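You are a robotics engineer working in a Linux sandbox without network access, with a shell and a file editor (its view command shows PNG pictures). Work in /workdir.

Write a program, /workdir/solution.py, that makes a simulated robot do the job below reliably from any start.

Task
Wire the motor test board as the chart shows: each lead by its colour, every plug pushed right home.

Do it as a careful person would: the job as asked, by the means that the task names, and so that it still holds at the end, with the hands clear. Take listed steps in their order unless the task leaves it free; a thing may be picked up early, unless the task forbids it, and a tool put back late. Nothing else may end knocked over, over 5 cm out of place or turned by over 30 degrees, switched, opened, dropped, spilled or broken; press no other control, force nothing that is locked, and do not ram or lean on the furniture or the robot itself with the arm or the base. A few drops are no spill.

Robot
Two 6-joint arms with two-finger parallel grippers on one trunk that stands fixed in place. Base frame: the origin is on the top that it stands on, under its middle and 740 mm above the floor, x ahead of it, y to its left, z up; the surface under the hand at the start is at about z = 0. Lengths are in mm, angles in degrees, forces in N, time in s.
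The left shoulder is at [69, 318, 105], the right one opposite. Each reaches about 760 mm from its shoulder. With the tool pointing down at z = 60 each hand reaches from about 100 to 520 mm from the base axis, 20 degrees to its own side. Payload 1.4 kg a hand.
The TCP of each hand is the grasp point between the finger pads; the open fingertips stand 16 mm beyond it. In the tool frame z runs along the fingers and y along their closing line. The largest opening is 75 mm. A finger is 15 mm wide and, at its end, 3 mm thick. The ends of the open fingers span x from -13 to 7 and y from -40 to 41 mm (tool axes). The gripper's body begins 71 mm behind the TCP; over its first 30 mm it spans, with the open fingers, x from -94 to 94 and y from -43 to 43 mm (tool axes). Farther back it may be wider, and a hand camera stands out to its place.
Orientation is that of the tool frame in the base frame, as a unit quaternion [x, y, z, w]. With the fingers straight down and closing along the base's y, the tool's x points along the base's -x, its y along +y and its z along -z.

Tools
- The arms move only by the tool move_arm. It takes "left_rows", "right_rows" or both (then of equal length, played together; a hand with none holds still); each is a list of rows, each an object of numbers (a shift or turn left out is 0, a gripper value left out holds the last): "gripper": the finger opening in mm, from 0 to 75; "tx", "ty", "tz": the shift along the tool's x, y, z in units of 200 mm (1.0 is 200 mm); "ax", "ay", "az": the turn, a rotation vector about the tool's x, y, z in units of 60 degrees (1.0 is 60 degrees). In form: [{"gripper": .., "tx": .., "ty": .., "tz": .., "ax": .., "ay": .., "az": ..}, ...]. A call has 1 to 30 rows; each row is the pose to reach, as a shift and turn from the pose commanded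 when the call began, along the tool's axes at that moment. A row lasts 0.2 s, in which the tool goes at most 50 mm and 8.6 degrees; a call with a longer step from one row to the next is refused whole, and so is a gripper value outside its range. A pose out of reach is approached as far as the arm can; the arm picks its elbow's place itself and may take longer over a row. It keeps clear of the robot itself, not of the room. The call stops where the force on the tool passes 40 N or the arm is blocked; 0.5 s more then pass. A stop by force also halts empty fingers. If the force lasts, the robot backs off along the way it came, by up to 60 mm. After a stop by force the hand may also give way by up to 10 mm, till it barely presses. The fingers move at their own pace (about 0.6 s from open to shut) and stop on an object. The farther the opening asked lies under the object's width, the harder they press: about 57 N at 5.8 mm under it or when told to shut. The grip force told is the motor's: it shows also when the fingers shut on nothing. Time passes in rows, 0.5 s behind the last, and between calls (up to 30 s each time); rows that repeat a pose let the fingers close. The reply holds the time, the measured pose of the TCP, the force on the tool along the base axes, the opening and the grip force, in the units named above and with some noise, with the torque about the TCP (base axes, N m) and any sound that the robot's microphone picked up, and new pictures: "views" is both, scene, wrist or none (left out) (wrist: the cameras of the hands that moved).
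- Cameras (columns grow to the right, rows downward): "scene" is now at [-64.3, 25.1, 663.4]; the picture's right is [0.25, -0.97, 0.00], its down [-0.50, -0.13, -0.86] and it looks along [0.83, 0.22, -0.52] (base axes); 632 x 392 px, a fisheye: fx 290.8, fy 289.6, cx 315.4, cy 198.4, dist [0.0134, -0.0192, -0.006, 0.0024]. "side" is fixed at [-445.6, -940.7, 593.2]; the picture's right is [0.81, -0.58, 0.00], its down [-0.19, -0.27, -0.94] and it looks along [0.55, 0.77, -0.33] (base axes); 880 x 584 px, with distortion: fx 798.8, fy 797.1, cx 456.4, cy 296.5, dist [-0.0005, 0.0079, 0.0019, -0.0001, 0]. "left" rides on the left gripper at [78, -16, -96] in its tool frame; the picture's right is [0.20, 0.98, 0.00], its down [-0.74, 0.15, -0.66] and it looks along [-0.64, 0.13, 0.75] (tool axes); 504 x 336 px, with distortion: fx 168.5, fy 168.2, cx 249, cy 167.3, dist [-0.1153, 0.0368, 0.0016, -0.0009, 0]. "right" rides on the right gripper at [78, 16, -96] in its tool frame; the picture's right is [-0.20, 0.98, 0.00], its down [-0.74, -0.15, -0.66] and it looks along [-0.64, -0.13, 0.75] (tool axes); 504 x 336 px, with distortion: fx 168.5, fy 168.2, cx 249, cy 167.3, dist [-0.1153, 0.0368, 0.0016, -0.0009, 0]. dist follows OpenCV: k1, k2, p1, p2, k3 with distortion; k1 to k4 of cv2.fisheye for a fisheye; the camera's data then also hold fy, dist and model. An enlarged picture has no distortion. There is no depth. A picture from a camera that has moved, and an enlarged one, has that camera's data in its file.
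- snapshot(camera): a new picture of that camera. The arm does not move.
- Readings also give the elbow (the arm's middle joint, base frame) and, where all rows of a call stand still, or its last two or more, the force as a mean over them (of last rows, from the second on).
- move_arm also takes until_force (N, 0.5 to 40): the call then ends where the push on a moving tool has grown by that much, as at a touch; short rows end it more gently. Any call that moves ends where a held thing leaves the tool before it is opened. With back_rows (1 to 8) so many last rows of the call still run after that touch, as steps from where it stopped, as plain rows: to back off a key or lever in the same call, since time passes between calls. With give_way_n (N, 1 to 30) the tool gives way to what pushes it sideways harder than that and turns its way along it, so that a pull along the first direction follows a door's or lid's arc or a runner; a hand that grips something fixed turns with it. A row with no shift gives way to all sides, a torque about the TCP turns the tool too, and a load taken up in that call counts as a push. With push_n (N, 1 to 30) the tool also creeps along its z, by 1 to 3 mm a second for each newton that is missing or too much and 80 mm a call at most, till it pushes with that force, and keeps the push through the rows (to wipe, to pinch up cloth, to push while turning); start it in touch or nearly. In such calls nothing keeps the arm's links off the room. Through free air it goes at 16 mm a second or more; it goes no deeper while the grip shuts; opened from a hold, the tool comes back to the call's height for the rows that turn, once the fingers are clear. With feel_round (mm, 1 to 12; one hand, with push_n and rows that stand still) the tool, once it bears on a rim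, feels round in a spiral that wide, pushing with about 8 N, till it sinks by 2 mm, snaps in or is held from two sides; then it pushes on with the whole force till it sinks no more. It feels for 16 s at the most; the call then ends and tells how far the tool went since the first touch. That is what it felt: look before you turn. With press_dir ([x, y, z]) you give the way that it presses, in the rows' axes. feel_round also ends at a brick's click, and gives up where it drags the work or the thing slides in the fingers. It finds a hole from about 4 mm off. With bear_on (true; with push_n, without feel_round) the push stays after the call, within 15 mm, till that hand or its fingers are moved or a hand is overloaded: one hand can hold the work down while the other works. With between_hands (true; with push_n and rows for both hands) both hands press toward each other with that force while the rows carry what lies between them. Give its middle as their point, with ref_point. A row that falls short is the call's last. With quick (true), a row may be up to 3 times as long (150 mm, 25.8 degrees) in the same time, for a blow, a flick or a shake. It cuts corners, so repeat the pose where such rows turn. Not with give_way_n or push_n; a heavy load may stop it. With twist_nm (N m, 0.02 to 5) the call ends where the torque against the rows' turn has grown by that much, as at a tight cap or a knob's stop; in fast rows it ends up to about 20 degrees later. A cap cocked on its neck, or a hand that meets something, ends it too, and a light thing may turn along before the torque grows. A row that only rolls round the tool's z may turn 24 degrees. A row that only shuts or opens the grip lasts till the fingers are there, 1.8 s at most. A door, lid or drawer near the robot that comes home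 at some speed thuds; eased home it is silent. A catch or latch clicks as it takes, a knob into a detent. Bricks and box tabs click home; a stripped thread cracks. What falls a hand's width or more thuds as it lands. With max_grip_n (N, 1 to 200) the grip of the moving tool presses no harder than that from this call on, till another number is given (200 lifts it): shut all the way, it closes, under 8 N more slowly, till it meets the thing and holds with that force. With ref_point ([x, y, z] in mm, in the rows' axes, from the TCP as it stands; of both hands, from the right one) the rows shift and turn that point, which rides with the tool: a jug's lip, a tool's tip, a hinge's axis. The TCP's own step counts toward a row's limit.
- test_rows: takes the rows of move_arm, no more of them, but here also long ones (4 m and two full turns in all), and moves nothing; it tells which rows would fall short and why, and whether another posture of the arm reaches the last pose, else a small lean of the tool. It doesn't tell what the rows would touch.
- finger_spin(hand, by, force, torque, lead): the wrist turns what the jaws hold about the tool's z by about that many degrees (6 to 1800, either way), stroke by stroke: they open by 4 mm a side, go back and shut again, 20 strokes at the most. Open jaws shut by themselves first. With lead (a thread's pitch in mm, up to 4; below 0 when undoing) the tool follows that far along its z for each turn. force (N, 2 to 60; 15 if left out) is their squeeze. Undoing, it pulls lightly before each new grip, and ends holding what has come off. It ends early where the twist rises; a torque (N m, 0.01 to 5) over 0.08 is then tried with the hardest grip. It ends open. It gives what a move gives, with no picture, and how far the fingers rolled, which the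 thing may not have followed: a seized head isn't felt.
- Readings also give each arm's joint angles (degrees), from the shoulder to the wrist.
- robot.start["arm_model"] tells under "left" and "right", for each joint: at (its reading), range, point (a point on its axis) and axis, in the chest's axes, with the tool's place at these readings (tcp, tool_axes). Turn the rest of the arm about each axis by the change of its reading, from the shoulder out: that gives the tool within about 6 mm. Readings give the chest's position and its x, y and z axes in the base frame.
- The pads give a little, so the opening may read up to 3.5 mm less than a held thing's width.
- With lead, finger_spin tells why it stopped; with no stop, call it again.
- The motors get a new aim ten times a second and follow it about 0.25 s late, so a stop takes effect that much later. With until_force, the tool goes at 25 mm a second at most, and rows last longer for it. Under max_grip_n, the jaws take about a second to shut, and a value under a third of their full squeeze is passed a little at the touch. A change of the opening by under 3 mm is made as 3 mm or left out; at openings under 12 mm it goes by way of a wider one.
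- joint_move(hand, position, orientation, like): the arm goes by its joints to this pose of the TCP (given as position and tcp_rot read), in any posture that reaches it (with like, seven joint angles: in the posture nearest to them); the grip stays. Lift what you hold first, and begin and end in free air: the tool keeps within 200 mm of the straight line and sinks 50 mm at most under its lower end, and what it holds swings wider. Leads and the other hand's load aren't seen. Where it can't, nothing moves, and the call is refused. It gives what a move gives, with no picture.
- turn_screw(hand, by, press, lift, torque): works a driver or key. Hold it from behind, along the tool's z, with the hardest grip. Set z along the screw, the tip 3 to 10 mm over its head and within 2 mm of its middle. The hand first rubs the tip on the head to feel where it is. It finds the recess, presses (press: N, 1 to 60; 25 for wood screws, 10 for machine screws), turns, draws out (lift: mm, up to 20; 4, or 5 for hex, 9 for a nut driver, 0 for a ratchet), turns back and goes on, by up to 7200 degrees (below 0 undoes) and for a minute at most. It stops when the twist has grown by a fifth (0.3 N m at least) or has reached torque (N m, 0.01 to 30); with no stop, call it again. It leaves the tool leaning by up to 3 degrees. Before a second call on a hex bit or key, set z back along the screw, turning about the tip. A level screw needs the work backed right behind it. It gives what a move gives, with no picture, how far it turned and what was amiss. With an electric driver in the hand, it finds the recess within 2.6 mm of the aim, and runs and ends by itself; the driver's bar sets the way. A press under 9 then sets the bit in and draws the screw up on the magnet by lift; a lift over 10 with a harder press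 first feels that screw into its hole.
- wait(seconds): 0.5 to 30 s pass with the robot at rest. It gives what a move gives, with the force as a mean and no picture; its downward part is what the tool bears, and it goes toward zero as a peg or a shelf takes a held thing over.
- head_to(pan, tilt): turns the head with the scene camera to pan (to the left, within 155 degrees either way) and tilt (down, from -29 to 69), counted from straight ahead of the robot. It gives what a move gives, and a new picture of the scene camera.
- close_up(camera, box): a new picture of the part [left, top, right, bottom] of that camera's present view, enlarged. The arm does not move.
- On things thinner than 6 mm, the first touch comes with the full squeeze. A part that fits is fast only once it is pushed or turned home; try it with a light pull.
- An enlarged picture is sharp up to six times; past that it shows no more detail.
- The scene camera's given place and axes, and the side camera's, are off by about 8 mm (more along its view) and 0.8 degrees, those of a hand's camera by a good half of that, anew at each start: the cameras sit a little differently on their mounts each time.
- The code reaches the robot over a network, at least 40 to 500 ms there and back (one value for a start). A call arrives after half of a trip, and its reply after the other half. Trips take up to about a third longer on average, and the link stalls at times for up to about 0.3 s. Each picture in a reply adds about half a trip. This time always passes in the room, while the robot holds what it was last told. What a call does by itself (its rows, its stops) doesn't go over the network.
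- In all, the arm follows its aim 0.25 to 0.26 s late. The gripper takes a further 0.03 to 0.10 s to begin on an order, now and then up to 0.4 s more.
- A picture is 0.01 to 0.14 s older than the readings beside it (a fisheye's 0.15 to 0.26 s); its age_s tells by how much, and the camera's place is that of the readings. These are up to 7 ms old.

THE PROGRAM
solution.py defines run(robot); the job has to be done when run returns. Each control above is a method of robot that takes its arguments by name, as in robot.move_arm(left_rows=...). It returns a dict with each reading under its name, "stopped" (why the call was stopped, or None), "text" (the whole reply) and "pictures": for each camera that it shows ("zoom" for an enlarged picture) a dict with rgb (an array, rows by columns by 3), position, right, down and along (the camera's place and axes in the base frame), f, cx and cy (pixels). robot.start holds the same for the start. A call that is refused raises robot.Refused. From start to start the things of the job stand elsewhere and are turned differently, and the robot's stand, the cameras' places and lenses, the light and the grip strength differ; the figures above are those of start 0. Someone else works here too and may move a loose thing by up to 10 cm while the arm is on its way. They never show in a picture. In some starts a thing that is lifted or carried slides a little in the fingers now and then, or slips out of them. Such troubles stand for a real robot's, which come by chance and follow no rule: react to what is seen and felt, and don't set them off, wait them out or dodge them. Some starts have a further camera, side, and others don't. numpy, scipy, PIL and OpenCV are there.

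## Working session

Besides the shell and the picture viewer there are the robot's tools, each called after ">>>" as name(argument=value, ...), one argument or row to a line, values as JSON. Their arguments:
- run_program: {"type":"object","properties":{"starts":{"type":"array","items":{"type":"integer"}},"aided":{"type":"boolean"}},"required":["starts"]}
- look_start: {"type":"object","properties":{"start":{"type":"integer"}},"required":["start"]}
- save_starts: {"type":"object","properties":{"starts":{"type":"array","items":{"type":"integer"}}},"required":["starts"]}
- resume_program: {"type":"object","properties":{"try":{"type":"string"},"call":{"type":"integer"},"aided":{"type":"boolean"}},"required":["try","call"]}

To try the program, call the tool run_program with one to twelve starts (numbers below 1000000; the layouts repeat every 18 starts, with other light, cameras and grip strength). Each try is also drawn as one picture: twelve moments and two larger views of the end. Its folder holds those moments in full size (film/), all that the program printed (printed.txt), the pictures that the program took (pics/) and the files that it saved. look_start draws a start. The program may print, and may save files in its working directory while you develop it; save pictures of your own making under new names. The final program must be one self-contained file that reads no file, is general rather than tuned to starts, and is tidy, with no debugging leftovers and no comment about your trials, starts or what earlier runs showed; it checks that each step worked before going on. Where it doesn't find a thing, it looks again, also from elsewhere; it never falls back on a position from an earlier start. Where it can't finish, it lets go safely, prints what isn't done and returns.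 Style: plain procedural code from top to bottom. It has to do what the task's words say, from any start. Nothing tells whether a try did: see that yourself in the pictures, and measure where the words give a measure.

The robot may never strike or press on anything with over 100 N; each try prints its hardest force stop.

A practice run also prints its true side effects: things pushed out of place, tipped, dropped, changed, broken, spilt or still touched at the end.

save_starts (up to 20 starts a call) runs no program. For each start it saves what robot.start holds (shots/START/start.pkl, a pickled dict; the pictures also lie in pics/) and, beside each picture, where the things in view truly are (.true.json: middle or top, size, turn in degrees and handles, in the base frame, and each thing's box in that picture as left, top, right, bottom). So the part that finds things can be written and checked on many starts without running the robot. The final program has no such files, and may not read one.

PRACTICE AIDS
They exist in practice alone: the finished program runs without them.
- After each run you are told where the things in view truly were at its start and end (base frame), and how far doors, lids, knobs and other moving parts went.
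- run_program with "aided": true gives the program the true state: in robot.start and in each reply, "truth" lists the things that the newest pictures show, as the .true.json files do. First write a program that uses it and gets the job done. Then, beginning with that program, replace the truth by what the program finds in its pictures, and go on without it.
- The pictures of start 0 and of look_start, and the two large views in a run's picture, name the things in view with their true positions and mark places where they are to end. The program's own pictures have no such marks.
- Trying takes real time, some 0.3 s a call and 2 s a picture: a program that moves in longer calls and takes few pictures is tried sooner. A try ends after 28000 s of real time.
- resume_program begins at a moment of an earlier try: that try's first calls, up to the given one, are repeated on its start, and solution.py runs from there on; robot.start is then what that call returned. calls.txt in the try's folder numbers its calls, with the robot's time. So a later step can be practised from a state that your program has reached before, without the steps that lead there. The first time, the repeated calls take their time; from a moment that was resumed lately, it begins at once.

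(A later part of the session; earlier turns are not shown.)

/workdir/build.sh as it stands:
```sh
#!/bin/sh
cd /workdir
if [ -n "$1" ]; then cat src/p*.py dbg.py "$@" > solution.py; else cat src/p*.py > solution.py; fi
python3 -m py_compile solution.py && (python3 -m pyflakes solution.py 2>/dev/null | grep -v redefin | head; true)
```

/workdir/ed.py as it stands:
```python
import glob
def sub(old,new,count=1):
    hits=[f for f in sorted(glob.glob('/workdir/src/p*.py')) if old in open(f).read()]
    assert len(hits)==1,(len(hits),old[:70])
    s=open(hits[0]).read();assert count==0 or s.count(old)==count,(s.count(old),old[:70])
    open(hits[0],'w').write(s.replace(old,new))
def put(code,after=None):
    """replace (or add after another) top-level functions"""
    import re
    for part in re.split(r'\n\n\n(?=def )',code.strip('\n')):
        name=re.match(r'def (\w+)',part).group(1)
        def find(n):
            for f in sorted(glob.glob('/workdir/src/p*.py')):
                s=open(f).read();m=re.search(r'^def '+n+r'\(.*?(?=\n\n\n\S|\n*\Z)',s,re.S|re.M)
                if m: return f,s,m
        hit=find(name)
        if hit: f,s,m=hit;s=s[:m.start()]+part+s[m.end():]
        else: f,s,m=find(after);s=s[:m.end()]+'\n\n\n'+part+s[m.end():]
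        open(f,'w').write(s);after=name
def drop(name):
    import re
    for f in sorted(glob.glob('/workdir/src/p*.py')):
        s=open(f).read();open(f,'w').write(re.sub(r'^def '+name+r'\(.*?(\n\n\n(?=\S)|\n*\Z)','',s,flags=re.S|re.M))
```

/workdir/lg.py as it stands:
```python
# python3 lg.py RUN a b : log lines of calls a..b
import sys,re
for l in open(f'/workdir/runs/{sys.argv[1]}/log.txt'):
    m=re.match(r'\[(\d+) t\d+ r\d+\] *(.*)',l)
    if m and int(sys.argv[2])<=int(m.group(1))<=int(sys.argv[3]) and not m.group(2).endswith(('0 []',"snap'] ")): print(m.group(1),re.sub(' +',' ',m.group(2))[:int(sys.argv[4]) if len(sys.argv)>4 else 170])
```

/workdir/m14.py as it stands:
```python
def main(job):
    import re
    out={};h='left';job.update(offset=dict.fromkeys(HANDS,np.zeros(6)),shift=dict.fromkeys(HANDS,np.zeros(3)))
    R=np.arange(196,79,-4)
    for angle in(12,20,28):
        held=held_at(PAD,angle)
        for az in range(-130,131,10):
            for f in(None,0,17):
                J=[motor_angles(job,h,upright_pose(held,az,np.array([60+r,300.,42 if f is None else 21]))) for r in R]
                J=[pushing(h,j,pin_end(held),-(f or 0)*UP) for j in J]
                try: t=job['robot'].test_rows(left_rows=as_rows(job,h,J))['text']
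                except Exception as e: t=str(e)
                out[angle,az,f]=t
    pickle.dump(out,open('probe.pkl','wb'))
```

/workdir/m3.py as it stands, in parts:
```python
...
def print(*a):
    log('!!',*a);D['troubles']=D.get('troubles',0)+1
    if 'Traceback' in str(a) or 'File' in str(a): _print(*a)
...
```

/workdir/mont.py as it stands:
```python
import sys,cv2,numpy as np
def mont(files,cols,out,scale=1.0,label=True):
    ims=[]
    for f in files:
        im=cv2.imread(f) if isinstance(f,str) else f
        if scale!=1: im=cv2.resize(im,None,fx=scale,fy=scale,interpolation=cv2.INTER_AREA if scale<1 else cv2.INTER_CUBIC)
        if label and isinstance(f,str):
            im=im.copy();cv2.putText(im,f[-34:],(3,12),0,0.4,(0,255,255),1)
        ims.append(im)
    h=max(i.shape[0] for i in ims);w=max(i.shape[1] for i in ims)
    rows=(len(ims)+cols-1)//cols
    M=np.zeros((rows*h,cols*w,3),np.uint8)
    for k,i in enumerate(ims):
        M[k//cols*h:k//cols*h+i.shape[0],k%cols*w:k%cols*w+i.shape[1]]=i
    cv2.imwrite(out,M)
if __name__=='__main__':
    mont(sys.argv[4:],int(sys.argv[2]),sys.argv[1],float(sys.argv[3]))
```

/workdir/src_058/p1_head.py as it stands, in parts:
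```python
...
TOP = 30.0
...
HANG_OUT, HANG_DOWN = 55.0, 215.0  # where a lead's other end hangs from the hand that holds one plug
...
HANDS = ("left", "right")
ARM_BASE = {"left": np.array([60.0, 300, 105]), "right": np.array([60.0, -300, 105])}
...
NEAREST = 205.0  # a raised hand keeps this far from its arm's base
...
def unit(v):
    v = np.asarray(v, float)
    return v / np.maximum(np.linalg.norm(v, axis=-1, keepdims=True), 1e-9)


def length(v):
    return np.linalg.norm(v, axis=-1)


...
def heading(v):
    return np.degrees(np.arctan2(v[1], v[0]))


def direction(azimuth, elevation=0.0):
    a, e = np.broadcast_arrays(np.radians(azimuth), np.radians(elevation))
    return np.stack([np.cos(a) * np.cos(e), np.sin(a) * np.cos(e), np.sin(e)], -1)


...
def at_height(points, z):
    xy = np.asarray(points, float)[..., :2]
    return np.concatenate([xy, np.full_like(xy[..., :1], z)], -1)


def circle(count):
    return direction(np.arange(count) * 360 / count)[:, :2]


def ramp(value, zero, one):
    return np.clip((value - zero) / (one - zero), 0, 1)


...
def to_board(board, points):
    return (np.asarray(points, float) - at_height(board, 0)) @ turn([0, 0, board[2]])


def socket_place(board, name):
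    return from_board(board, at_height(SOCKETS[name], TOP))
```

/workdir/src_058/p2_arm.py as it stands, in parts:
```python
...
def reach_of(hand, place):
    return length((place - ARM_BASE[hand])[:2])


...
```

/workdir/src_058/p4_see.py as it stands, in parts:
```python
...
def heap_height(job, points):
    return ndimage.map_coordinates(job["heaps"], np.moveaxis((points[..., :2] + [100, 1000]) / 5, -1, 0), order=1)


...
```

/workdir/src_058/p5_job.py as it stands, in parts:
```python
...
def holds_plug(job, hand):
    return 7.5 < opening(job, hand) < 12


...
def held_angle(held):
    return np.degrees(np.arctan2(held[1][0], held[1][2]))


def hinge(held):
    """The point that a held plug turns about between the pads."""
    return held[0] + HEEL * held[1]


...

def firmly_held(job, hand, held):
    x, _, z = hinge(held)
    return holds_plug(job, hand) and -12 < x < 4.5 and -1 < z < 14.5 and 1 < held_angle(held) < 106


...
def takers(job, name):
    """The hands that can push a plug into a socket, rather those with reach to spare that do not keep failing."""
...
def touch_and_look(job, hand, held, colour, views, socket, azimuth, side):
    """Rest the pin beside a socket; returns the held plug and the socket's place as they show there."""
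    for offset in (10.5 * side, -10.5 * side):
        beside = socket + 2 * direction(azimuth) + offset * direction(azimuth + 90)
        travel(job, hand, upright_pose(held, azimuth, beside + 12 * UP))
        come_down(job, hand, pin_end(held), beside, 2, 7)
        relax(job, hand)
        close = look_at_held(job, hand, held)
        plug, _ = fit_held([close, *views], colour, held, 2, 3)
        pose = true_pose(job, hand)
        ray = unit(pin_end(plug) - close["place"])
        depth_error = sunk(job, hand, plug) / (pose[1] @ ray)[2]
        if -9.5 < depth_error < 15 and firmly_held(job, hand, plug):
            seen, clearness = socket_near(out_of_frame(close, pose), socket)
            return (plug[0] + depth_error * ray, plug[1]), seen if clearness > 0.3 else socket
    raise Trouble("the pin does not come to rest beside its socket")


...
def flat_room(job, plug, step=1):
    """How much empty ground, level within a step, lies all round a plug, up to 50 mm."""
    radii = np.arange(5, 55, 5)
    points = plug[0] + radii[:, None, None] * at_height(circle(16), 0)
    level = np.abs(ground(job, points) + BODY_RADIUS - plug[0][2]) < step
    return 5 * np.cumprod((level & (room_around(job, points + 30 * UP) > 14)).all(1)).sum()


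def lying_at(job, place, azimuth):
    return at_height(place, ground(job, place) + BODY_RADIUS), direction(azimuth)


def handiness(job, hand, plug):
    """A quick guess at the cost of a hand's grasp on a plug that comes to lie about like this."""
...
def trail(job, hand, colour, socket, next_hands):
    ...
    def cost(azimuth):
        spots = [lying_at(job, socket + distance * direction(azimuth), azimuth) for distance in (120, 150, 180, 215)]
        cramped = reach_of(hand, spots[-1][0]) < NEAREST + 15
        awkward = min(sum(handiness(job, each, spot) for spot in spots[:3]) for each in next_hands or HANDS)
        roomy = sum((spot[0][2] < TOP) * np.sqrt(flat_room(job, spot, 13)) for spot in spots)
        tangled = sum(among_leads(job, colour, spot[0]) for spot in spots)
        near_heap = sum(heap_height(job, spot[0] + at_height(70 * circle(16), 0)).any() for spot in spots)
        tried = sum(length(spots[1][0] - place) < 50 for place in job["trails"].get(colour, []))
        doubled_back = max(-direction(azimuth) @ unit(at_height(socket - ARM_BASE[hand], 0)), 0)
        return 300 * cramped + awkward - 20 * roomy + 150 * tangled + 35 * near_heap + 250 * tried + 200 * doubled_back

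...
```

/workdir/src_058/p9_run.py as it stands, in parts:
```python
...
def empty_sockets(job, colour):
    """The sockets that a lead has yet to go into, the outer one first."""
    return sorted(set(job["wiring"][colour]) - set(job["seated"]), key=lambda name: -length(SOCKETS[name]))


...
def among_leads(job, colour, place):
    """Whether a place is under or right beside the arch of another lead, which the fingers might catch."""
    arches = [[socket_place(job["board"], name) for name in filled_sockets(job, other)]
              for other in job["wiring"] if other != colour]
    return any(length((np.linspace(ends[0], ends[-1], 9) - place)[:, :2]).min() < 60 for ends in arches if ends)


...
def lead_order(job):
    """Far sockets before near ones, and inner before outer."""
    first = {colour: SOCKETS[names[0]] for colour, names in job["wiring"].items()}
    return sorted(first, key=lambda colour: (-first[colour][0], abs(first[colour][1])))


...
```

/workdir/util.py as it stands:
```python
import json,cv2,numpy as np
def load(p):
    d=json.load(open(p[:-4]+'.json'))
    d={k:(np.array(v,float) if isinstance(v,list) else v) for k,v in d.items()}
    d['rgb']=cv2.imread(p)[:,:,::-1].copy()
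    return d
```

```bash
cd /workdir && cp -r src src_058 && cat > t_trail.py <<'EOF'
from off import *
import re
old_trail=trail
def trail(job, hand, colour, socket, next_hands):
    def cost(azimuth):
        spots = [lying_at(job, socket + distance * direction(azimuth), azimuth) for distance in (120, 150, 180, 215)]
        cramped = ramp(reach_of(hand, spots[-1][0]), NEAREST + 35, NEAREST - 15)
        awkward = min(sum(handiness(job, each, spot) for spot in spots[:3]) for each in next_hands or HANDS)
        roomy = sum((spot[0][2] < TOP) * np.sqrt(flat_room(job, spot, 13)) for spot in spots)
        tangled = sum(among_leads(job, colour, spot[0]) or length(spot[0][:2]) < 120 for spot in spots)
        near_heap = sum(heap_height(job, spot[0] + at_height(70 * circle(16), 0)).any() for spot in spots)
        tried = sum(length(spots[1][0] - place) < 50 for place in job["trails"].get(colour, []))
        doubled_back = max(-direction(azimuth) @ unit(at_height(socket - ARM_BASE[hand], 0)), 0)
        return 750 * cramped + awkward - 20 * roomy + 150 * tangled + 35 * near_heap + 250 * tried + 200 * doubled_back
    return direction(min(range(0, 360, 6), key=cost))
seen={}
for d in sorted(glob.glob('runs/05*_start*')+glob.glob('runs/04*_start*')):
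    s=int(d.split('start')[1]);js=sorted(glob.glob(d+'/job*.pkl'),key=lambda f:int(re.findall(r'job(\d+)',f)[0]))
    if js: seen[s%18]=js[0]
for lay in sorted(seen):
    job=pickle.load(open(seen[lay],'rb'))[0]
    for k,v in {"failed pushes":[], "trails":{}, "put down":[]}.items(): job[k]=v
    job['seated']={}
    out=[]
    for colour in lead_order(job):
        socks=empty_sockets(job,colour)
        first,second=socks
        for hand in takers(job,first)[:2]:
            s=socket_place(job['board'],first)
            w0=old_trail(job,hand,colour,s,takers(job,second));w=trail(job,hand,colour,s,takers(job,second))
            if length(w-w0)>0.01 or colour=='black':
                aw=min(sum(handiness(job,h,lying_at(job,s+k*w,heading(w))) for k in(120,150,180)) for h in takers(job,second))
                out.append(f"{colour[:3]} {hand[0]} az{heading(w0):.0f}->{heading(w):.0f} B{np.round(to_board(job['board'],s+165*w)[:2]).astype(int)} r{length((s+215*w)[:2]):.0f} aw{aw}")
        for n in socks: job['seated'][n]=colour
    print(lay,np.round(job['board']),' | '.join(out),flush=True)
EOF
OMP_NUM_THREADS=1 python3 t_trail.py
```

```text
0 [322. 206.   0.] bla l az-144->-132 B[-183 -230] r124 aw600 | bla r az156->156 B[-222  -40] r192 aw60
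1 [291. 189.   1.] yel l az132->120 B[ 37 183] r512 aw430 | bla l az168->-126 B[-172 -239] r135 aw600 | bla r az156->156 B[-221  -37] r169 aw60
2 [306.  51.  -6.] bla r az-72->-72 B[  -6 -259] r385 aw60 | bla l az-150->-150 B[-206 -204] r161 aw40
3 [339. -28.  -0.] bla r az-66->-66 B[  -5 -259] r486 aw60
4 [317.  87.   4.] bla r az144->144 B[-198   -2] r128 aw70 | bla l az-144->-144 B[-212 -195] r172 aw40
5 [274. 239.   5.] bla l az180->-114 B[-151 -253] r143 aw600 | bla r az168->168 B[-230  -61] r170 aw50
6 [322. -66.   1.] bla r az-66->-66 B[  -7 -260] r503 aw60
8 [321.  53.  -6.] bla r az-72->-72 B[  -5 -259] r395 aw60 | bla l az-150->-150 B[-205 -205] r163 aw40 | red l az84->60 B[ -5 241] r498 aw230
9 [341. -11.  -1.] bla r az-66->-66 B[  -2 -257] r473 aw60 | bla l az-84->-84 B[ -51 -272] r440 aw40
11 [283. 265.  -0.] bla l az-174->-114 B[-138 -259] r129 aw600 | red l az138->42 B[ 50 201] r622 aw600
12 [273. 154.   0.] bla l az-126->-126 B[-170 -241] r149 aw600 | bla r az138->138 B[-194    3] r194 aw250
13 [270. 306.   2.] bla l az-162->-108 B[-128 -263] r135 aw600
15 [330. 253.   4.] bla l az-138->-126 B[-179 -234] r145 aw230
17 [311. 231.  -4.] bla l az180->-120 B[-144 -256] r137 aw600 | bla r az168->168 B[-235  -85] r175 aw50
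```

```bash
cd /workdir && python3 - <<'EOF'
s=open('t_trail.py').read()
s=s.replace("""        cramped = ramp(reach_of(hand, spots[-1][0]), NEAREST + 35, NEAREST - 15)
""","""        outward = (spots[-1][0] - ARM_BASE[hand])[:2]
        landing = ARM_BASE[hand][:2] + max(length(outward), NEAREST + HANG_OUT) * unit(outward)
        cramped = (length(outward) < NEAREST + 15) + 2 * (landing[0] < 0 or length(landing) < 115)
""").replace(" or length(spot[0][:2]) < 120","").replace("750 * cramped","300 * cramped")
open('t_trail.py','w').write(s)
EOF
OMP_NUM_THREADS=1 python3 t_trail.py
```

```text
0 [322. 206.   0.] bla l az-144->-132 B[-183 -230] r124 aw600 | bla r az156->156 B[-222  -40] r192 aw60
1 [291. 189.   1.] bla l az168->-126 B[-172 -239] r135 aw600 | bla r az156->156 B[-221  -37] r169 aw60
2 [306.  51.  -6.] bla r az-72->-72 B[  -6 -259] r385 aw60 | bla l az-150->-150 B[-206 -204] r161 aw40
3 [339. -28.  -0.] bla r az-66->-66 B[  -5 -259] r486 aw60
4 [317.  87.   4.] bla r az144->144 B[-198   -2] r128 aw70 | bla l az-144->-144 B[-212 -195] r172 aw40
5 [274. 239.   5.] bla l az180->-114 B[-151 -253] r143 aw600 | bla r az168->168 B[-230  -61] r170 aw50
6 [322. -66.   1.] bla r az-66->-66 B[  -7 -260] r503 aw60
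8 [321.  53.  -6.] bla r az-72->-72 B[  -5 -259] r395 aw60 | bla l az-150->-150 B[-205 -205] r163 aw40
9 [341. -11.  -1.] bla r az-66->-66 B[  -2 -257] r473 aw60 | bla l az-84->-84 B[ -51 -272] r440 aw40
11 [283. 265.  -0.] bla l az-174->-114 B[-138 -259] r129 aw600
12 [273. 154.   0.] bla l az-126->-126 B[-170 -241] r149 aw600 | bla r az138->138 B[-194    3] r194 aw250
13 [270. 306.   2.] bla l az-162->-108 B[-128 -263] r135 aw600
15 [330. 253.   4.] bla l az-138->-126 B[-179 -234] r145 aw230
17 [311. 231.  -4.] bla l az180->-120 B[-144 -256] r137 aw600 | bla r az168->168 B[-235  -85] r175 aw50
```

```bash
cd /workdir && cat m12.py && python3 - <<'EOF'
from ed import *
sub("""        cramped = reach_of(hand, spots[-1][0]) < NEAREST + 15
""","""        outward = (spots[-1][0] - ARM_BASE[hand])[:2]
        landing = ARM_BASE[hand][:2] + max(length(outward), NEAREST + HANG_OUT) * unit(outward)
        cramped = (length(outward) < NEAREST + 15) + 2 * (landing[0] < 0 or length(landing) < 115)
""")
sub("""def firmly_held(job, hand, held):
    x, _, z = hinge(held)
    return holds_plug(job, hand) and -12 < x < 4.5 and -1 < z < 14.5 and 1 < held_angle(held) < 106
""","""def firmly_held(job, hand, held, farthest=14.5):
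    x, _, z = hinge(held)
    return holds_plug(job, hand) and -12 < x < 4.5 and -1 < z < farthest and 1 < held_angle(held) < 106
""")
sub("if -9.5 < depth_error < 15 and firmly_held(job, hand, plug):","if -9.5 < depth_error < 15 and firmly_held(job, hand, plug, 15.3):")
EOF
awk 'length>120' src/*.py; cat m3.py m7.py
```

```text
# a forced turned put-down for red
_np,_rp=next_plug,resting_places
def resting_places(job,c): return [p for p in _rp(job,c) if not D.get('bend') or p[1]>44]
def next_plug(job,c):
    if c=='red' and filled_sockets(job,c) and 'bend' not in D:
        begin(job,c);hand,held=take_plug(job,c);D['bend']=1
        try: put_down(job,hand,held,c,hand)
        finally: D['bend']=0
    else: _np(job,c)
TROUBLES=8;SECONDS=1300;ORDER=['black','red']
def hook(name,after=None,before=None):
    f=globals()[name]
    def g(*a,**k):
        if before: before(*a,**k)
        r=f(*a,**k)
        if after: after(r,*a,**k)
        return r
    globals()[name]=g
def B(job,p): return to_board(job['board'],p).round().astype(int)
def f1(x): return round(float(x),1)
_print=print
def log(*a): _print(f"[{D['n']} t{D['job']['reply']['clock']:.0f} r{time.time()-D['t0']:.0f}]",*a,file=D['f'],flush=True)
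class Enough(BaseException): pass
def print(*a):
    log('!!',*a);D['troubles']=D.get('troubles',0)+1
    if 'Traceback' in str(a) or 'File' in str(a): _print(*a)
def tr(job): return [(B(job,t['centre']).tolist(),t.get('tilt')) for t in true_plugs(D['c'])]
def begin(job,c):
    D.update(c=c);call(job,'wait',seconds=.5);save(job,f"job{D['n']}");log('==',c,empty_sockets(job,c),job['tries'])
    if D.get('troubles',0)>=TROUBLES or time.time()-D['t0']>SECONDS: raise Enough
hook('solve_calibration',lambda r,job,s,t:log('cal',round(r,2),job['board'],list(t),[len(v) for v in s.values()]))
hook('next_plug',before=begin)
hook('track_board',lambda r,job:(D['b'] is job['board'] or log('  board moved',job['board']-D['b']),rec('board',job,r[0])),lambda job:D.update(b=job['board']))
hook('pull_out',lambda r,job,h,n:log(' pulled',h,n,*D['steps']),lambda *a:D.update(steps=[]))
hook('set_grip',lambda r,job,h,o,force=200:o==0 and force==200 and traceback.extract_stack()[-3].name in('pick','pull_out') and log('  shut',opening(job,h),tool_point(true_pose(job,h),PAD)-D['aim']))
hook('free_hand',before=lambda job,c:log('  free',opening(job,job['busy']),*D.get('steps',[])))
hook('find_plugs',lambda r,job,v,c,near,rad:(rec('hand' if rad<100 else 'head',job,v,near=near,radius=rad,colour=c),log('  see',rad,[(B(job,p[0]).tolist(),round(heading(p[1])),round(float(q),2)) for p,q in r[:3]])))
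def stereo(r,job,vs,c,near,rad):
    rec('hand',job,vs[1],near=near,radius=rad,colour=c,other=dict(vs[0],rgb=np.uint8(np.clip(vs[0]['rgb']+.5,0,255))))
    log('  ste',rad,[(B(job,p[0]).tolist(),round(heading(p[1])),round(np.degrees(np.arccos(-p[1][2]))),round(float(q),2)) for p,q in r[:3]],'T',[t for t in tr(job) if length(t[0]-B(job,near))<rad+20])
hook('triangulate_plugs',stereo)
def hang(r,job,h,pose,height=None,hanging=0,**k):
    if hanging and HANG: rec('end',job,look_from_head(job,true_pose(job,h)[0]-100*UP,170))
HANG=0
hook('travel',hang)
hook('pick',lambda r,job,h,c,p,*a:log(' picked',h,hinge(r),round(held_angle(r)),opening(job,h)))
hook('put_down',lambda r,job,*a:log(' put down',B(job,job['last seen'][D['c']][0])))
hook('lay_other_plug',lambda r,job,*a:log(' laid',B(job,job['last seen'][D['c']][0])))
hook('look_at_held',lambda r,job,h,held:rec('held',job,r,hand=h,colour=D['c'],held=held))
hook('fit_held',lambda r,v,c,held,*a:log('  held',hinge(r[0]),f1(held_angle(r[0])),'exp',f1(held_angle(held)),round(float(r[1]),2),opening(D['job'],D['job']['busy']),tr(D['job'])))
def step(r,job,h,p):
    held,w=D['sw'];q=tool_point(true_pose(job,h),hinge(held))-w[0];D['steps'].append(f"{q@w[1]-PIN_RADIUS:.0f},{q[2]:.0f},{(job['command'][h]-read_joints(job,h))[3]:.1f},{opening(job,h)}")
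hook('press_on',lambda *a:'swing' in [f.name for f in traceback.extract_stack()] and step(*a))
hook("swing",lambda r,job,h,held,w,b:log('  swung at',B(job,w[0]),round(heading(w[1])),*D['steps']),lambda job,h,held,w,b:D.update(sw=(held,w),steps=[]))
hook('socket_near',lambda r,v,g:D.update(sq=r[1]))
hook('touch_and_look',lambda r,job,h,held,c,v,s,az,side:log('  touch az',round(az),'hinge',hinge(r[0]),'socket off',(r[1]-s)[:2],round(D['sq'],2)))
hook('come_down',lambda r,job,h,p,t,tol,b:D.update(aim=t) or tol<1 and log('  down',tool_point(true_pose(job,h),p)-t))
hook('pushing',lambda r,h,j,p,f:D['steps'].append(f"{TOP-tool_point(true_pose(D['job'],h),p)[2]:.1f}/{D['job']['reply'][h+'_ft_force'][2]:.0f}"))
hook('anchor',before=lambda job,h:log('  anchor',h,job['command'][h]-read_joints(job,h)))
hook('plan_grasp',lambda r,job,h,p,like=None:like and r[1] and log('  plan',h,round(r[0]),r[2],read_joints(job,h).round()))
hook('push_home',lambda r,job,h,held,az,s:log('  push',r,tool_point(true_pose(job,h),pin_end(held))-s,job['snapped'],*D['steps']),lambda *a:D.update(steps=[]))
hook('draw_from_heap',lambda r,job,c,p:r and log('  drawn from heap'))
hook('note_heaps',lambda r,job,v:rec('end',job,v))
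def main(job):
    D['job']=job;D['f']=open('log.txt','w')
    try:
        if not job['wiring']: prepare(job)
        if 'looks' not in job: job['chart']=(job['board'],job['chart'][0]);[park(job,h) for h in HANDS];remember_board(job)
        for k in range(2):
            for c in ORDER or lead_order(job): wire(job,c)
            inspect(job)
    except Enough: pass
    if holds_lead(job,job['busy']): let_go(job,job['busy'])
    inspect(job)
    rec('end',job,look_from_head(job,from_board(job['board'],[20,0,40]),230))
    _print(len(job['seated']),'seated',D.get('troubles',0),'troubles',round(time.time()-D['t0']),'s')
ORDER=None;TROUBLES=4;SECONDS=1200
TROUBLES=12;SECONDS=2700
```

```bash
cd /workdir && echo "TROUBLES=6;SECONDS=800;ORDER=['black']" > m14.py && ./build.sh m3.py m7.py && OMP_NUM_THREADS=1 timeout 300 python3 mock.py 053_start41 | tail -5; ./build.sh m3.py m14.py
```

```text
053_start41 [280.6 238.    4.4] 12 1150 cpu 42 | yellow l112 put[ 99 320] l80 lay[ 37 165] w[ 39 104] l78 w[ 39 104] | green r80 put[ -99 -320] l80 lay[  18 -152] w[  39 -104] l79 w[  39 -104] | blue l91 lay[ 96 262] w[-11 104] l80 w[ 39 104] | white r80 put[ -99 -320] l80 lay[ -25 -164] w[  39 -104] l78 w[  39 -104] | black l98 put[ 99 320] l80 lay[-156 -231] w[ -90 -138] l66 w[-56 -52] | red l91 lay[ 36 193] w[-70 140] l83 w[-70  60]
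```

>>> run_program(
  starts=[59,47,49,37,36,17,29,13],
  aided=true,
)

```text
start 59: the program ran to its end; ended at 676 s after 436 calls; force stops 0; side effects: none; picture: runs/059_start59/film.png
truly, at the start (base frame, mm): red lead middle [154.0, 804.0, 3.0]; red plug middle [145.0, 720.0, 6.0], turned 8.0 degrees; red plug middle [186.0, 727.0, 6.0], turned -171.0 degrees; black lead middle [438.0, 722.0, 3.0]; black plug middle [381.0, 660.0, 6.0], turned -29.0 degrees; black plug middle [417.0, 640.0, 6.0], turned 153.0 degrees; blue lead middle [299.0, 743.0, 3.0]; blue plug middle [289.0, 659.0, 6.0], turned 7.0 degrees; blue plug middle [330.0, 664.0, 6.0], turned -172.0 degrees; yellow lead middle [521.0, 681.0, 3.0]; yellow plug middle [471.0, 612.0, 6.0], turned -22.0 degrees; yellow plug middle [510.0, 597.0, 6.0], turned 159.0 degrees; green lead middle [389.0, -213.0, 3.0]; green plug middle [378.0, -129.0, 6.0], turned 173.0 degrees; green plug middle [419.0, -134.0, 6.0], turned -7.0 degrees; white lead middle [462.0, -288.0, 3.0]
truly, at the end (base frame, mm): red lead middle [154.0, 804.0, 3.0]; red plug middle [145.0, 720.0, 6.0], turned 8.0 degrees; red plug middle [186.0, 727.0, 6.0], turned -171.0 degrees; black lead middle [269.0, 197.0, 74.0]; black plug middle [211.0, 128.0, 44.0], turned 174.0 degrees; black plug middle [273.0, 242.0, 44.0], turned 161.0 degrees; blue lead middle [299.0, 743.0, 3.0]; blue plug middle [289.0, 659.0, 6.0], turned 7.0 degrees; blue plug middle [330.0, 664.0, 6.0], turned -172.0 degrees; yellow lead middle [521.0, 681.0, 3.0]; yellow plug middle [471.0, 612.0, 6.0], turned -22.0 degrees; yellow plug middle [510.0, 597.0, 6.0], turned 159.0 degrees; green lead middle [389.0, -213.0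, 3.0]; green plug middle [378.0, -129.0, 6.0], turned 173.0 degrees; green plug middle [419.0, -134.0, 6.0], turned -7.0 degrees; white lead middle [462.0, -288.0, 3.0]
2 seated 5 troubles 813 s

start 47: the program ran to its end; ended at 355 s after 213 calls; force stops 0; side effects: none; picture: runs/059_start47/film.png
truly, at the start (base frame, mm): red lead middle [114.0, 802.0, 3.0]; red plug middle [90.0, 721.0, 6.0], turned -3.0 degrees; red plug middle [132.0, 720.0, 6.0], turned 178.0 degrees; black lead middle [305.0, 745.0, 3.0]; black plug middle [258.0, 675.0, 6.0], turned -20.0 degrees; black plug middle [298.0, 661.0, 6.0], turned 161.0 degrees; blue lead middle [391.0, 702.0, 3.0]; blue plug middle [355.0, 625.0, 6.0], turned -11.0 degrees; blue plug middle [396.0, 617.0, 6.0], turned 170.0 degrees; yellow lead middle [498.0, 742.0, 3.0]; yellow plug middle [455.0, 669.0, 6.0], turned -17.0 degrees; yellow plug middle [495.0, 658.0, 6.0], turned 164.0 degrees; green lead middle [378.0, -185.0, 3.0]; green plug middle [355.0, -103.0, 6.0], turned -178.0 degrees; green plug middle [397.0, -103.0, 6.0], turned 1.0 degrees; white lead middle [538.0, -276.0, 3.0]
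truly, at the end (base frame, mm): red lead middle [114.0, 802.0, 3.0]; red plug middle [90.0, 721.0, 6.0], turned -3.0 degrees; red plug middle [132.0, 720.0, 6.0], turned 178.0 degrees; black lead middle [279.0, 194.0, 79.0]; black plug middle [278.0, 266.0, 44.0], turned 149.0 degrees; black plug middle [206.0, 158.0, 44.0], turned 160.0 degrees; blue lead middle [391.0, 702.0, 3.0]; blue plug middle [355.0, 625.0, 6.0], turned -11.0 degrees; blue plug middle [396.0, 617.0, 6.0], turned 170.0 degrees; yellow lead middle [498.0, 742.0, 3.0]; yellow plug middle [455.0, 669.0, 6.0], turned -17.0 degrees; yellow plug middle [495.0, 658.0, 6.0], turned 164.0 degrees; green lead middle [378.0, -185.0, 3.0]; green plug middle [355.0, -103.0, 6.0], turned -178.0 degrees; green plug middle [397.0, -103.0, 6.0], turned 1.0 degrees; white lead middle [538.0, -276.0, 3.0]
2 seated 0 troubles 432 s

start 49: the program ran to its end; ended at 318 s after 225 calls; force stops 0; side effects: none; picture: runs/059_start49/film.png
truly, at the start (base frame, mm): red lead middle [156.0, 825.0, 3.0]; red plug middle [138.0, 743.0, 6.0], turned -178.0 degrees; red plug middle [178.0, 744.0, 6.0], turned -12.0 degrees; black lead middle [222.0, 787.0, 3.0]; black plug middle [244.0, 705.0, 6.0], turned 22.0 degrees; black plug middle [280.0, 725.0, 6.0], turned 26.0 degrees; blue lead middle [432.0, 708.0, 3.0]; blue plug middle [421.0, 625.0, 6.0], turned 6.0 degrees; blue plug middle [462.0, 629.0, 6.0], turned -173.0 degrees; yellow lead middle [556.0, 798.0, 3.0]; yellow plug middle [500.0, 735.0, 6.0], turned -27.0 degrees; yellow plug middle [537.0, 716.0, 6.0], turned 154.0 degrees; green lead middle [408.0, -209.0, 3.0]; green plug middle [368.0, -135.0, 6.0], turned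 -165.0 degrees; green plug middle [408.0, -125.0, 6.0], turned 14.0 degrees; white lead middle [519.0, -250.0, 3.0]
truly, at the end (base frame, mm): red lead middle [156.0, 825.0, 3.0]; red plug middle [138.0, 743.0, 6.0], turned -178.0 degrees; red plug middle [178.0, 744.0, 6.0], turned -12.0 degrees; black lead middle [255.0, 257.0, 58.0]; black plug middle [203.0, 193.0, 44.0], turned 82.0 degrees; black plug middle [271.0, 303.0, 44.0], turned -92.0 degrees; blue lead middle [432.0, 708.0, 3.0]; blue plug middle [421.0, 625.0, 6.0], turned 6.0 degrees; blue plug middle [462.0, 629.0, 6.0], turned -173.0 degrees; yellow lead middle [556.0, 798.0, 3.0]; yellow plug middle [500.0, 735.0, 6.0], turned -27.0 degrees; yellow plug middle [537.0, 716.0, 6.0], turned 154.0 degrees; green lead middle [408.0, -209.0, 3.0]; green plug middle [368.0, -135.0, 6.0], turned -165.0 degrees; green plug middle [408.0, -125.0, 6.0], turned 14.0 degrees; white lead middle [519.0, -250.0, 3.0]
2 seated 0 troubles 414 s

start 37: the program ran to its end; ended at 530 s after 320 calls; force stops 0; side effects: none; picture: runs/059_start37/film.png
truly, at the start (base frame, mm): red lead middle [21.0, 741.0, 3.0]; red plug middle [48.0, 661.0, 6.0], turned 32.0 degrees; red plug middle [83.0, 684.0, 6.0], turned -147.0 degrees; black lead middle [271.0, 739.0, 3.0]; black plug middle [241.0, 660.0, 6.0], turned -7.0 degrees; black plug middle [283.0, 655.0, 6.0], turned 175.0 degrees; blue lead middle [354.0, 688.0, 3.0]; blue plug middle [352.0, 603.0, 6.0], turned 12.0 degrees; blue plug middle [393.0, 613.0, 6.0], turned -167.0 degrees; yellow lead middle [489.0, 766.0, 3.0]; yellow plug middle [452.0, 690.0, 6.0], turned -13.0 degrees; yellow plug middle [493.0, 682.0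, 6.0], turned 168.0 degrees; green lead middle [352.0, -252.0, 3.0]; green plug middle [336.0, -169.0, 6.0], turned 177.0 degrees; green plug middle [378.0, -172.0, 6.0], turned -4.0 degrees; white lead middle [612.0, -326.0, 3.0]
truly, at the end (base frame, mm): red lead middle [21.0, 741.0, 3.0]; red plug middle [48.0, 661.0, 6.0], turned 32.0 degrees; red plug middle [83.0, 684.0, 6.0], turned -147.0 degrees; black lead middle [257.0, 141.0, 64.0]; black plug middle [285.0, 188.0, 44.0], turned 155.0 degrees; black plug middle [215.0, 79.0, 44.0], turned 148.0 degrees; blue lead middle [354.0, 688.0, 3.0]; blue plug middle [352.0, 603.0, 6.0], turned 12.0 degrees; blue plug middle [393.0, 613.0, 6.0], turned -167.0 degrees; yellow lead middle [489.0, 766.0, 3.0]; yellow plug middle [452.0, 690.0, 6.0], turned -13.0 degrees; yellow plug middle [493.0, 682.0, 6.0], turned 168.0 degrees; green lead middle [352.0, -252.0, 3.0]; green plug middle [336.0, -169.0, 6.0], turned 177.0 degrees; green plug middle [378.0, -172.0, 6.0], turned -4.0 degrees; white lead middle [612.0, -326.0, 3.0]
2 seated 2 troubles 663 s

start 36: the program ran to its end; ended at 363 s after 258 calls; force stops 0; side effects: none; picture: runs/059_start36/film.png
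truly, at the start (base frame, mm): red lead middle [134.0, 759.0, 3.0]; red plug middle [107.0, 679.0, 6.0], turned -5.0 degrees; red plug middle [149.0, 676.0, 6.0], turned 176.0 degrees; black lead middle [316.0, 774.0, 3.0]; black plug middle [285.0, 695.0, 6.0], turned -7.0 degrees; black plug middle [327.0, 690.0, 6.0], turned 174.0 degrees; blue lead middle [493.0, 672.0, 3.0]; blue plug middle [467.0, 592.0, 6.0], turned -4.0 degrees; blue plug middle [509.0, 589.0, 6.0], turned 177.0 degrees; yellow lead middle [424.0, 684.0, 3.0]; yellow plug middle [394.0, 605.0, 6.0], turned -8.0 degrees; yellow plug middle [435.0, 600.0, 6.0], turned 174.0 degrees; green lead middle [449.0, -236.0, 3.0]; green plug middle [414.0, -159.0, 6.0], turned -170.0 degrees; green plug middle [455.0, -152.0, 6.0], turned 10.0 degrees; white lead middle [531.0, -347.0, 3.0]
truly, at the end (base frame, mm): red lead middle [134.0, 759.0, 3.0]; red plug middle [107.0, 679.0, 6.0], turned -5.0 degrees; red plug middle [149.0, 676.0, 6.0], turned 176.0 degrees; black lead middle [314.0, 130.0, 81.0]; black plug middle [320.0, 204.0, 44.0], turned 47.0 degrees; black plug middle [248.0, 96.0, 44.0], turned 156.0 degrees; blue lead middle [493.0, 672.0, 3.0]; blue plug middle [467.0, 592.0, 6.0], turned -4.0 degrees; blue plug middle [509.0, 589.0, 6.0], turned 177.0 degrees; yellow lead middle [424.0, 684.0, 3.0]; yellow plug middle [394.0, 605.0, 6.0], turned -8.0 degrees; yellow plug middle [435.0, 600.0, 6.0], turned 174.0 degrees; green lead middle [449.0, -236.0, 3.0]; green plug middle [414.0, -159.0, 6.0], turned -170.0 degrees; green plug middle [455.0, -152.0, 6.0], turned 10.0 degrees; white lead middle [531.0, -347.0, 3.0]
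2 seated 0 troubles 467 s

start 17: the program ran to its end; ended at 442 s after 277 calls; force stops 0; side effects: none; picture: runs/059_start17/film.png
truly, at the start (base frame, mm): red lead middle [190.0, 789.0, 3.0]; red plug middle [195.0, 705.0, 6.0], turned 17.0 degrees; red plug middle [235.0, 718.0, 6.0], turned -162.0 degrees; black lead middle [306.0, 782.0, 3.0]; black plug middle [281.0, 701.0, 6.0], turned -4.0 degrees; black plug middle [323.0, 699.0, 6.0], turned 178.0 degrees; blue lead middle [371.0, 806.0, 3.0]; blue plug middle [358.0, 723.0, 6.0], turned 5.0 degrees; blue plug middle [400.0, 727.0, 6.0], turned -174.0 degrees; yellow lead middle [417.0, 709.0, 3.0]; yellow plug middle [403.0, 625.0, 6.0], turned 35.0 degrees; yellow plug middle [438.0, 649.0, 6.0], turned -144.0 degrees; green lead middle [395.0, -247.0, 4.0]; green plug middle [380.0, -164.0, 7.0], turned -62.0 degrees; green plug middle [422.0, -167.0, 6.0], turned 177.0 degrees; white lead middle [553.0, -343.0, 3.0]
truly, at the end (base frame, mm): red lead middle [190.0, 789.0, 3.0]; red plug middle [195.0, 705.0, 6.0], turned 17.0 degrees; red plug middle [235.0, 718.0, 6.0], turned -162.0 degrees; black lead middle [306.0, 172.0, 87.0]; black plug middle [322.0, 232.0, 44.0], turned 143.0 degrees; black plug middle [243.0, 129.0, 44.0], turned 159.0 degrees; blue lead middle [371.0, 806.0, 3.0]; blue plug middle [358.0, 723.0, 6.0], turned 5.0 degrees; blue plug middle [400.0, 727.0, 6.0], turned -174.0 degrees; yellow lead middle [417.0, 709.0, 3.0]; yellow plug middle [403.0, 625.0, 6.0], turned 35.0 degrees; yellow plug middle [438.0, 649.0, 6.0], turned -144.0 degrees; green lead middle [395.0, -247.0, 4.0]; green plug middle [380.0, -164.0, 7.0], turned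 -62.0 degrees; green plug middle [422.0, -167.0, 6.0], turned 177.0 degrees; white lead middle [553.0, -343.0, 3.0]
2 seated 0 troubles 572 s

start 29: the program ran to its end; ended at 432 s after 307 calls; force stops 0; side effects: none; picture: runs/059_start29/film.png
truly, at the start (base frame, mm): red lead middle [114.0, 802.0, 3.0]; red plug middle [90.0, 721.0, 6.0], turned -3.0 degrees; red plug middle [132.0, 720.0, 6.0], turned 178.0 degrees; black lead middle [305.0, 745.0, 3.0]; black plug middle [258.0, 675.0, 6.0], turned -20.0 degrees; black plug middle [298.0, 661.0, 6.0], turned 161.0 degrees; blue lead middle [391.0, 702.0, 3.0]; blue plug middle [355.0, 625.0, 6.0], turned -11.0 degrees; blue plug middle [396.0, 617.0, 6.0], turned 170.0 degrees; yellow lead middle [498.0, 742.0, 3.0]; yellow plug middle [455.0, 669.0, 6.0], turned -17.0 degrees; yellow plug middle [495.0, 658.0, 6.0], turned 164.0 degrees; green lead middle [378.0, -185.0, 3.0]; green plug middle [355.0, -103.0, 6.0], turned -178.0 degrees; green plug middle [397.0, -103.0, 6.0], turned 1.0 degrees; white lead middle [538.0, -276.0, 3.0]
truly, at the end (base frame, mm): red lead middle [114.0, 802.0, 3.0]; red plug middle [90.0, 721.0, 6.0], turned -3.0 degrees; red plug middle [132.0, 720.0, 6.0], turned 178.0 degrees; black lead middle [268.0, 218.0, 61.0]; black plug middle [208.0, 157.0, 44.0], turned 91.0 degrees; black plug middle [279.0, 265.0, 44.0], turned -166.0 degrees; blue lead middle [391.0, 702.0, 3.0]; blue plug middle [355.0, 625.0, 6.0], turned -11.0 degrees; blue plug middle [396.0, 617.0, 6.0], turned 170.0 degrees; yellow lead middle [498.0, 742.0, 3.0]; yellow plug middle [455.0, 669.0, 6.0], turned -17.0 degrees; yellow plug middle [495.0, 658.0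, 6.0], turned 164.0 degrees; green lead middle [378.0, -185.0, 3.0]; green plug middle [355.0, -103.0, 6.0], turned -178.0 degrees; green plug middle [397.0, -103.0, 6.0], turned 1.0 degrees; white lead middle [538.0, -276.0, 3.0]
2 seated 0 troubles 600 s

start 13: the program ran to its end; ended at 335 s after 228 calls; force stops 0; side effects: none; picture: runs/059_start13/film.png
truly, at the start (base frame, mm): red lead middle [156.0, 825.0, 3.0]; red plug middle [138.0, 743.0, 6.0], turned -178.0 degrees; red plug middle [178.0, 744.0, 6.0], turned -12.0 degrees; black lead middle [222.0, 787.0, 3.0]; black plug middle [244.0, 705.0, 6.0], turned 22.0 degrees; black plug middle [280.0, 725.0, 6.0], turned 26.0 degrees; blue lead middle [432.0, 708.0, 3.0]; blue plug middle [421.0, 625.0, 6.0], turned 6.0 degrees; blue plug middle [462.0, 629.0, 6.0], turned -173.0 degrees; yellow lead middle [556.0, 798.0, 3.0]; yellow plug middle [500.0, 735.0, 6.0], turned -27.0 degrees; yellow plug middle [537.0, 716.0, 6.0], turned 154.0 degrees; green lead middle [408.0, -209.0, 3.0]; green plug middle [368.0, -135.0, 6.0], turned -165.0 degrees; green plug middle [408.0, -125.0, 6.0], turned 14.0 degrees; white lead middle [519.0, -250.0, 3.0]
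truly, at the end (base frame, mm): red lead middle [156.0, 825.0, 3.0]; red plug middle [138.0, 743.0, 6.0], turned -178.0 degrees; red plug middle [178.0, 744.0, 6.0], turned -12.0 degrees; black lead middle [254.0, 259.0, 58.0]; black plug middle [203.0, 193.0, 44.0], turned 128.0 degrees; black plug middle [271.0, 303.0, 44.0], turned -135.0 degrees; blue lead middle [432.0, 708.0, 3.0]; blue plug middle [421.0, 625.0, 6.0], turned 6.0 degrees; blue plug middle [462.0, 629.0, 6.0], turned -173.0 degrees; yellow lead middle [556.0, 798.0, 3.0]; yellow plug middle [500.0, 735.0, 6.0], turned -27.0 degrees; yellow plug middle [537.0, 716.0, 6.0], turned 154.0 degrees; green lead middle [408.0, -209.0, 3.0]; green plug middle [368.0, -135.0, 6.0], turned -165.0 degrees; green plug middle [408.0, -125.0, 6.0], turned 14.0 degrees; white lead middle [519.0, -250.0, 3.0]
2 seated 0 troubles 430 s
```

```bash
cd /workdir && ./build.sh && python3 ev.py 059 && python3 lg.py 059_start59 70 440 230 | head -90
```

```text
# 059_start13
76:bla2 l84 sw t. OK | 157:bla1 l82 sw t. OK
# 059_start17
74:bla2 l95 sw t. OK | 150:bla1 hov PULL t. OK | 212:bla1 l76 sw t. OK
# 059_start29
75:bla2 l92 sw t. OK | 148:bla1 hov PULL put | 184:bla2 l71 sw t. OK BOARD [ 0.6 -1.3 0.3] | 245:bla1 l77 sw t. OK
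# 059_start36
74:bla2 l95 sw t. OK | 147:bla1 hov l64 put | 193:bla1 l67 sw t. OK
# 059_start37
74:bla2 l92 sw t. OK | 146:bla1 hov l-70 put | 187:bla1 !fingers did not close  | 219:bla1 hov l69 !has slipped in fingers put | 250:bla1 l89 sw t. OK
# 059_start47
75:bla2 l90 sw t. OK | 149:bla1 l62 sw t. OK
# 059_start49
76:bla2 l92 sw t. OK | 154:bla1 l78 sw t. OK
# 059_start59
77:bla2 !is not where it seemed | 102:bla2 l98 sw t. OK | 185:bla1 hov !fingers did not close  | 217:bla1 <the held thing l> !stopped in row 3 (left | 260:bla1 hov0 hov !is not where it seemed | 296:bla1 hov !fingers did not close  | 328:bla1 PULL t. OK | 372:bla1 l93 sw t. OK
77 == black ['FUSE OUT', 'POWER'] 1
81 see 360 [([-27, 130, 18], -146, 0.38)]
83 see 180 [([-127, 4, 6], -85, 0.42)]
95 ste 55 [] T []
95 !! black lead: the plug is not where it seemed to be
95 free 40.0
102 == black ['FUSE OUT', 'POWER'] 2
119 see 360 [([176, 388, 6], -116, 0.98), ([141, 410, 6], -118, 0.98), ([198, 236, 6], 31, 0.42)]
121 see 180 [([141, 409, 6], -118, 0.9), ([176, 385, 6], -120, 0.85), ([201, 237, 6], -163, 0.39)]
128 ste 55 [([142, 410, 5], -119, 88, 0.94), ([176, 386, 5], -119, 90, 0.78)] T [([141, 412, 6], 90), ([175, 389, 6], 90)]
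128 plan left 75 28 [-55. 52. 44. 73. 74. 12.]
136 shut 10.4 [-1.1 0.5 -1.1]
137 picked left [ 0.4 0. 11. ] 98 10.4
139 laid [37 -5 30]
143 held [ 2.9 0.1 11.4] 94.9 exp 97.9 0.81 10.0 [([-40, -61, 54], 58), ([71, 11, 17], 90)]
158 swung at [-56 -64 21] 5 28,19,-0.2,10.8 26,21,1.6,10.8 25,21,2.7,10.8 20,21,2.6,10.8 11,22,2.0,10.8 4,29,1.6,10.8 1,31,1.8,10.8
159 held [ 2.7 -0. 11.3] 21.6 exp 24.0 0.56 9.6 [([-45, -62, 64], 1), ([69, 14, 20], 71)]
165 held [ 2.8 -0. 11.3] 21.4 exp 21.6 0.58 9.6 [([-77, -115, 53], 2), ([76, -80, 19], 78)]
165 touch az -49 hinge [ 1.6 0.2 13.9] socket off [2. 0.1] 0.65
169 down [-0.6 0.1 -2.4]
178 push True [-0.6 -1. -9.5] 1 2.4/3 4.9/12 10.6/17 12.7/21
185 == black ['POWER'] 1
187 see 180 [([74, -86, 18], 59, 0.52)]
195 ste 170 [([77, -84, 20], 58, 73, 0.75), ([-54, -117, 19], -94, 92, 0.35), ([210, -114, 56], -37, 60, 0.33)] T [([-71, -106, 44], 1), ([77, -81, 19], 81)]
201 ste 55 [([78, -83, 17], 50, 60, 0.61)] T [([80, -83, 17], 89)]
201 plan left 258 28 [ 46. 20. 99. 76. 113. -105.]
209 shut 0.0 [ 7.8 -4.4 2.4]
209 !! black lead: the fingers did not close on the plug alone
209 free 0.0 2.4/3 4.9/12 10.6/17 12.7/21
217 == black ['POWER'] 2
223 see 360 [([81, -85, 22], 34, 0.41)]
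225 see 180 [([78, -86, 22], 34, 0.4)]
232 ste 55 [([79, -85, 17], 37, 89, 0.62)] T [([81, -83, 17], 87)]
232 plan left 460 28 [ 38. 26. 85. 88. 99. -105.]
238 ste 55 [([79, -86, 17], 34, 91, 0.51)] T [([81, -83, 17], 87)]
238 plan left 461 28 [ 48. 26. 95. 82. 117. -108.]
250 shut 5.2 [ 7.9 -1.9 7.3]
251 >> ['stopped in row 3 (left hand): the held thing left the tool; the commanded pose is now the measured one'] ['take_plug', 'pick', 'slide']
251 anchor left [ 0.3 -0.8 -0.6 0.7 -0.5 0.6]
252 !! black lead: stopped in row 3 (left hand): the held thing left the tool; the commanded pose is now the measured one
252 free 0.0 2.4/3 4.9/12 10.6/17 12.7/21
260 == black ['POWER'] 3
266 ste 170 [] T [([-72, -105, 44], 1), ([81, -83, 17], 89)]
272 ste 170 [([81, -86, 18], 40, 79, 0.57), ([211, -114, 55], -37, 59, 0.34), ([-87, 65, 50], -91, 88, 0.31)] T [([-72, -105, 44], 1), ([81, -83, 17], 89)]
275 see 180 [([78, -86, 23], 34, 0.53)]
282 ste 55 [([77, -86, 17], 36, 96, 0.78)] T [([81, -83, 17], 89)]
282 plan left 464 28 [ 33. 20. 92. 81. 91. -111.]
288 ste 55 [] T [([81, -83, 17], 89)]
288 !! black lead: the plug is not where it seemed to be
288 free 40.0 2.4/3 4.9/12 10.6/17 12.7/21
296 == black ['POWER'] 4
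300 see 180 [([77, -86, 23], 34, 0.63)]
302 see 360 [([80, -84, 22], 34, 0.42)]
305 see 360 [([80, -84, 22], 35, 0.42)]
311 ste 170 [([76, -90, 26], -154, 67, 0.58), ([-54, -116, 19], -93, 96, 0.47), ([208, -115, 56], -33, 60, 0.34)] T [([-72, -105, 44], 1), ([81, -83, 17], 89)]
317 ste 55 [([77, -84, 17], 178, 24, 0.35)] T [([81, -83, 17], 89)]
317 plan left 128 28 [14. 21. 91. 68. 81. 41.]
321 shut 0.0 [-1.4 1.1 0.4]
321 !! black lead: the fingers did not close on the plug alone
321 free 0.0 2.4/3 4.9/12 10.6/17 12.7/21
328 == black ['POWER'] 5
333 shut 10.0 [-0.1 0.2 -1.2]
337 >> ['heard: pop'] ['next_plug', 'take_plug', 'pull_out', 'draw_out']
338 pulled left FUSE OUT 9.7/0 9.2/-7 8.8/-13 6.7/-9
340 laid [-144 -240 30]
344 held [-2.2 0.2 4.5] 23.0 exp 25.0 0.54 10.0 [([-90, -136, 68], 2), ([-188, -270, 7], 83)]
352 held [-2.2 0.2 4.5] 23.2 exp 23.0 0.58 10.0 [([-77, -118, 53], 2), ([-143, -241, 6], 87)]
352 touch az -29 hinge [-2.5 0.3 5.1] socket off [1.6 1.4] 0.62
356 down [ 0.1 -0.1 -2.6]
365 push True [-0.3 -0.4 -9.4] 1 2.6/4 5.4/11 11.2/16 12.9/18
372 == black ['POWER'] 1
374 see 180 [([-133, -225, 6], -136, 0.94)]
380 ste 55 [([-135, -227, 9], -136, 97, 0.84)] T [([-134, -224, 6], 90)]
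380 plan left 11 28 [ 62. 8. 111. 65. 93. 107.]
384 shut 10.0 [-0.3 -0.4 0.2]
385 picked left [-0.6 0. 10.4] 93 10.0
389 held [-1.1 0.1 10.1] 85.8 exp 93.1 0.61 10.0 [([-72, -105, 44], 1), ([-36, -52, 59], 49)]
403 swung at [-56 -52 21] 5 24,17,-0.2,10.8 23,25,1.1,10.8 23,23,2.3,10.8 22,23,3.4,10.8 18,25,3.5,10.8 9,26,2.6,10.8 2,31,2.0,10.8
404 held [-1.7 -0.1 9. ] 27.1 exp 24.0 0.58 10.0 [([-72, -105, 44], 1), ([-44, -52, 66], 3)]
410 held [-1.7 -0.1 9.1] 27.0 exp 27.1 0.58 10.0 [([-72, -105, 44], 1), ([5, 11, 53], 2)]
410 touch az 4 hinge [-2.8 0.1 11.3] socket off [-1.1 1.4] 0.53
415 down [ 0.3 0.1 -2.6]
424 push True [-0.2 -0.4 -9.4] 2 2.6/2 5.1/11 11.8/16 13.0/18
```

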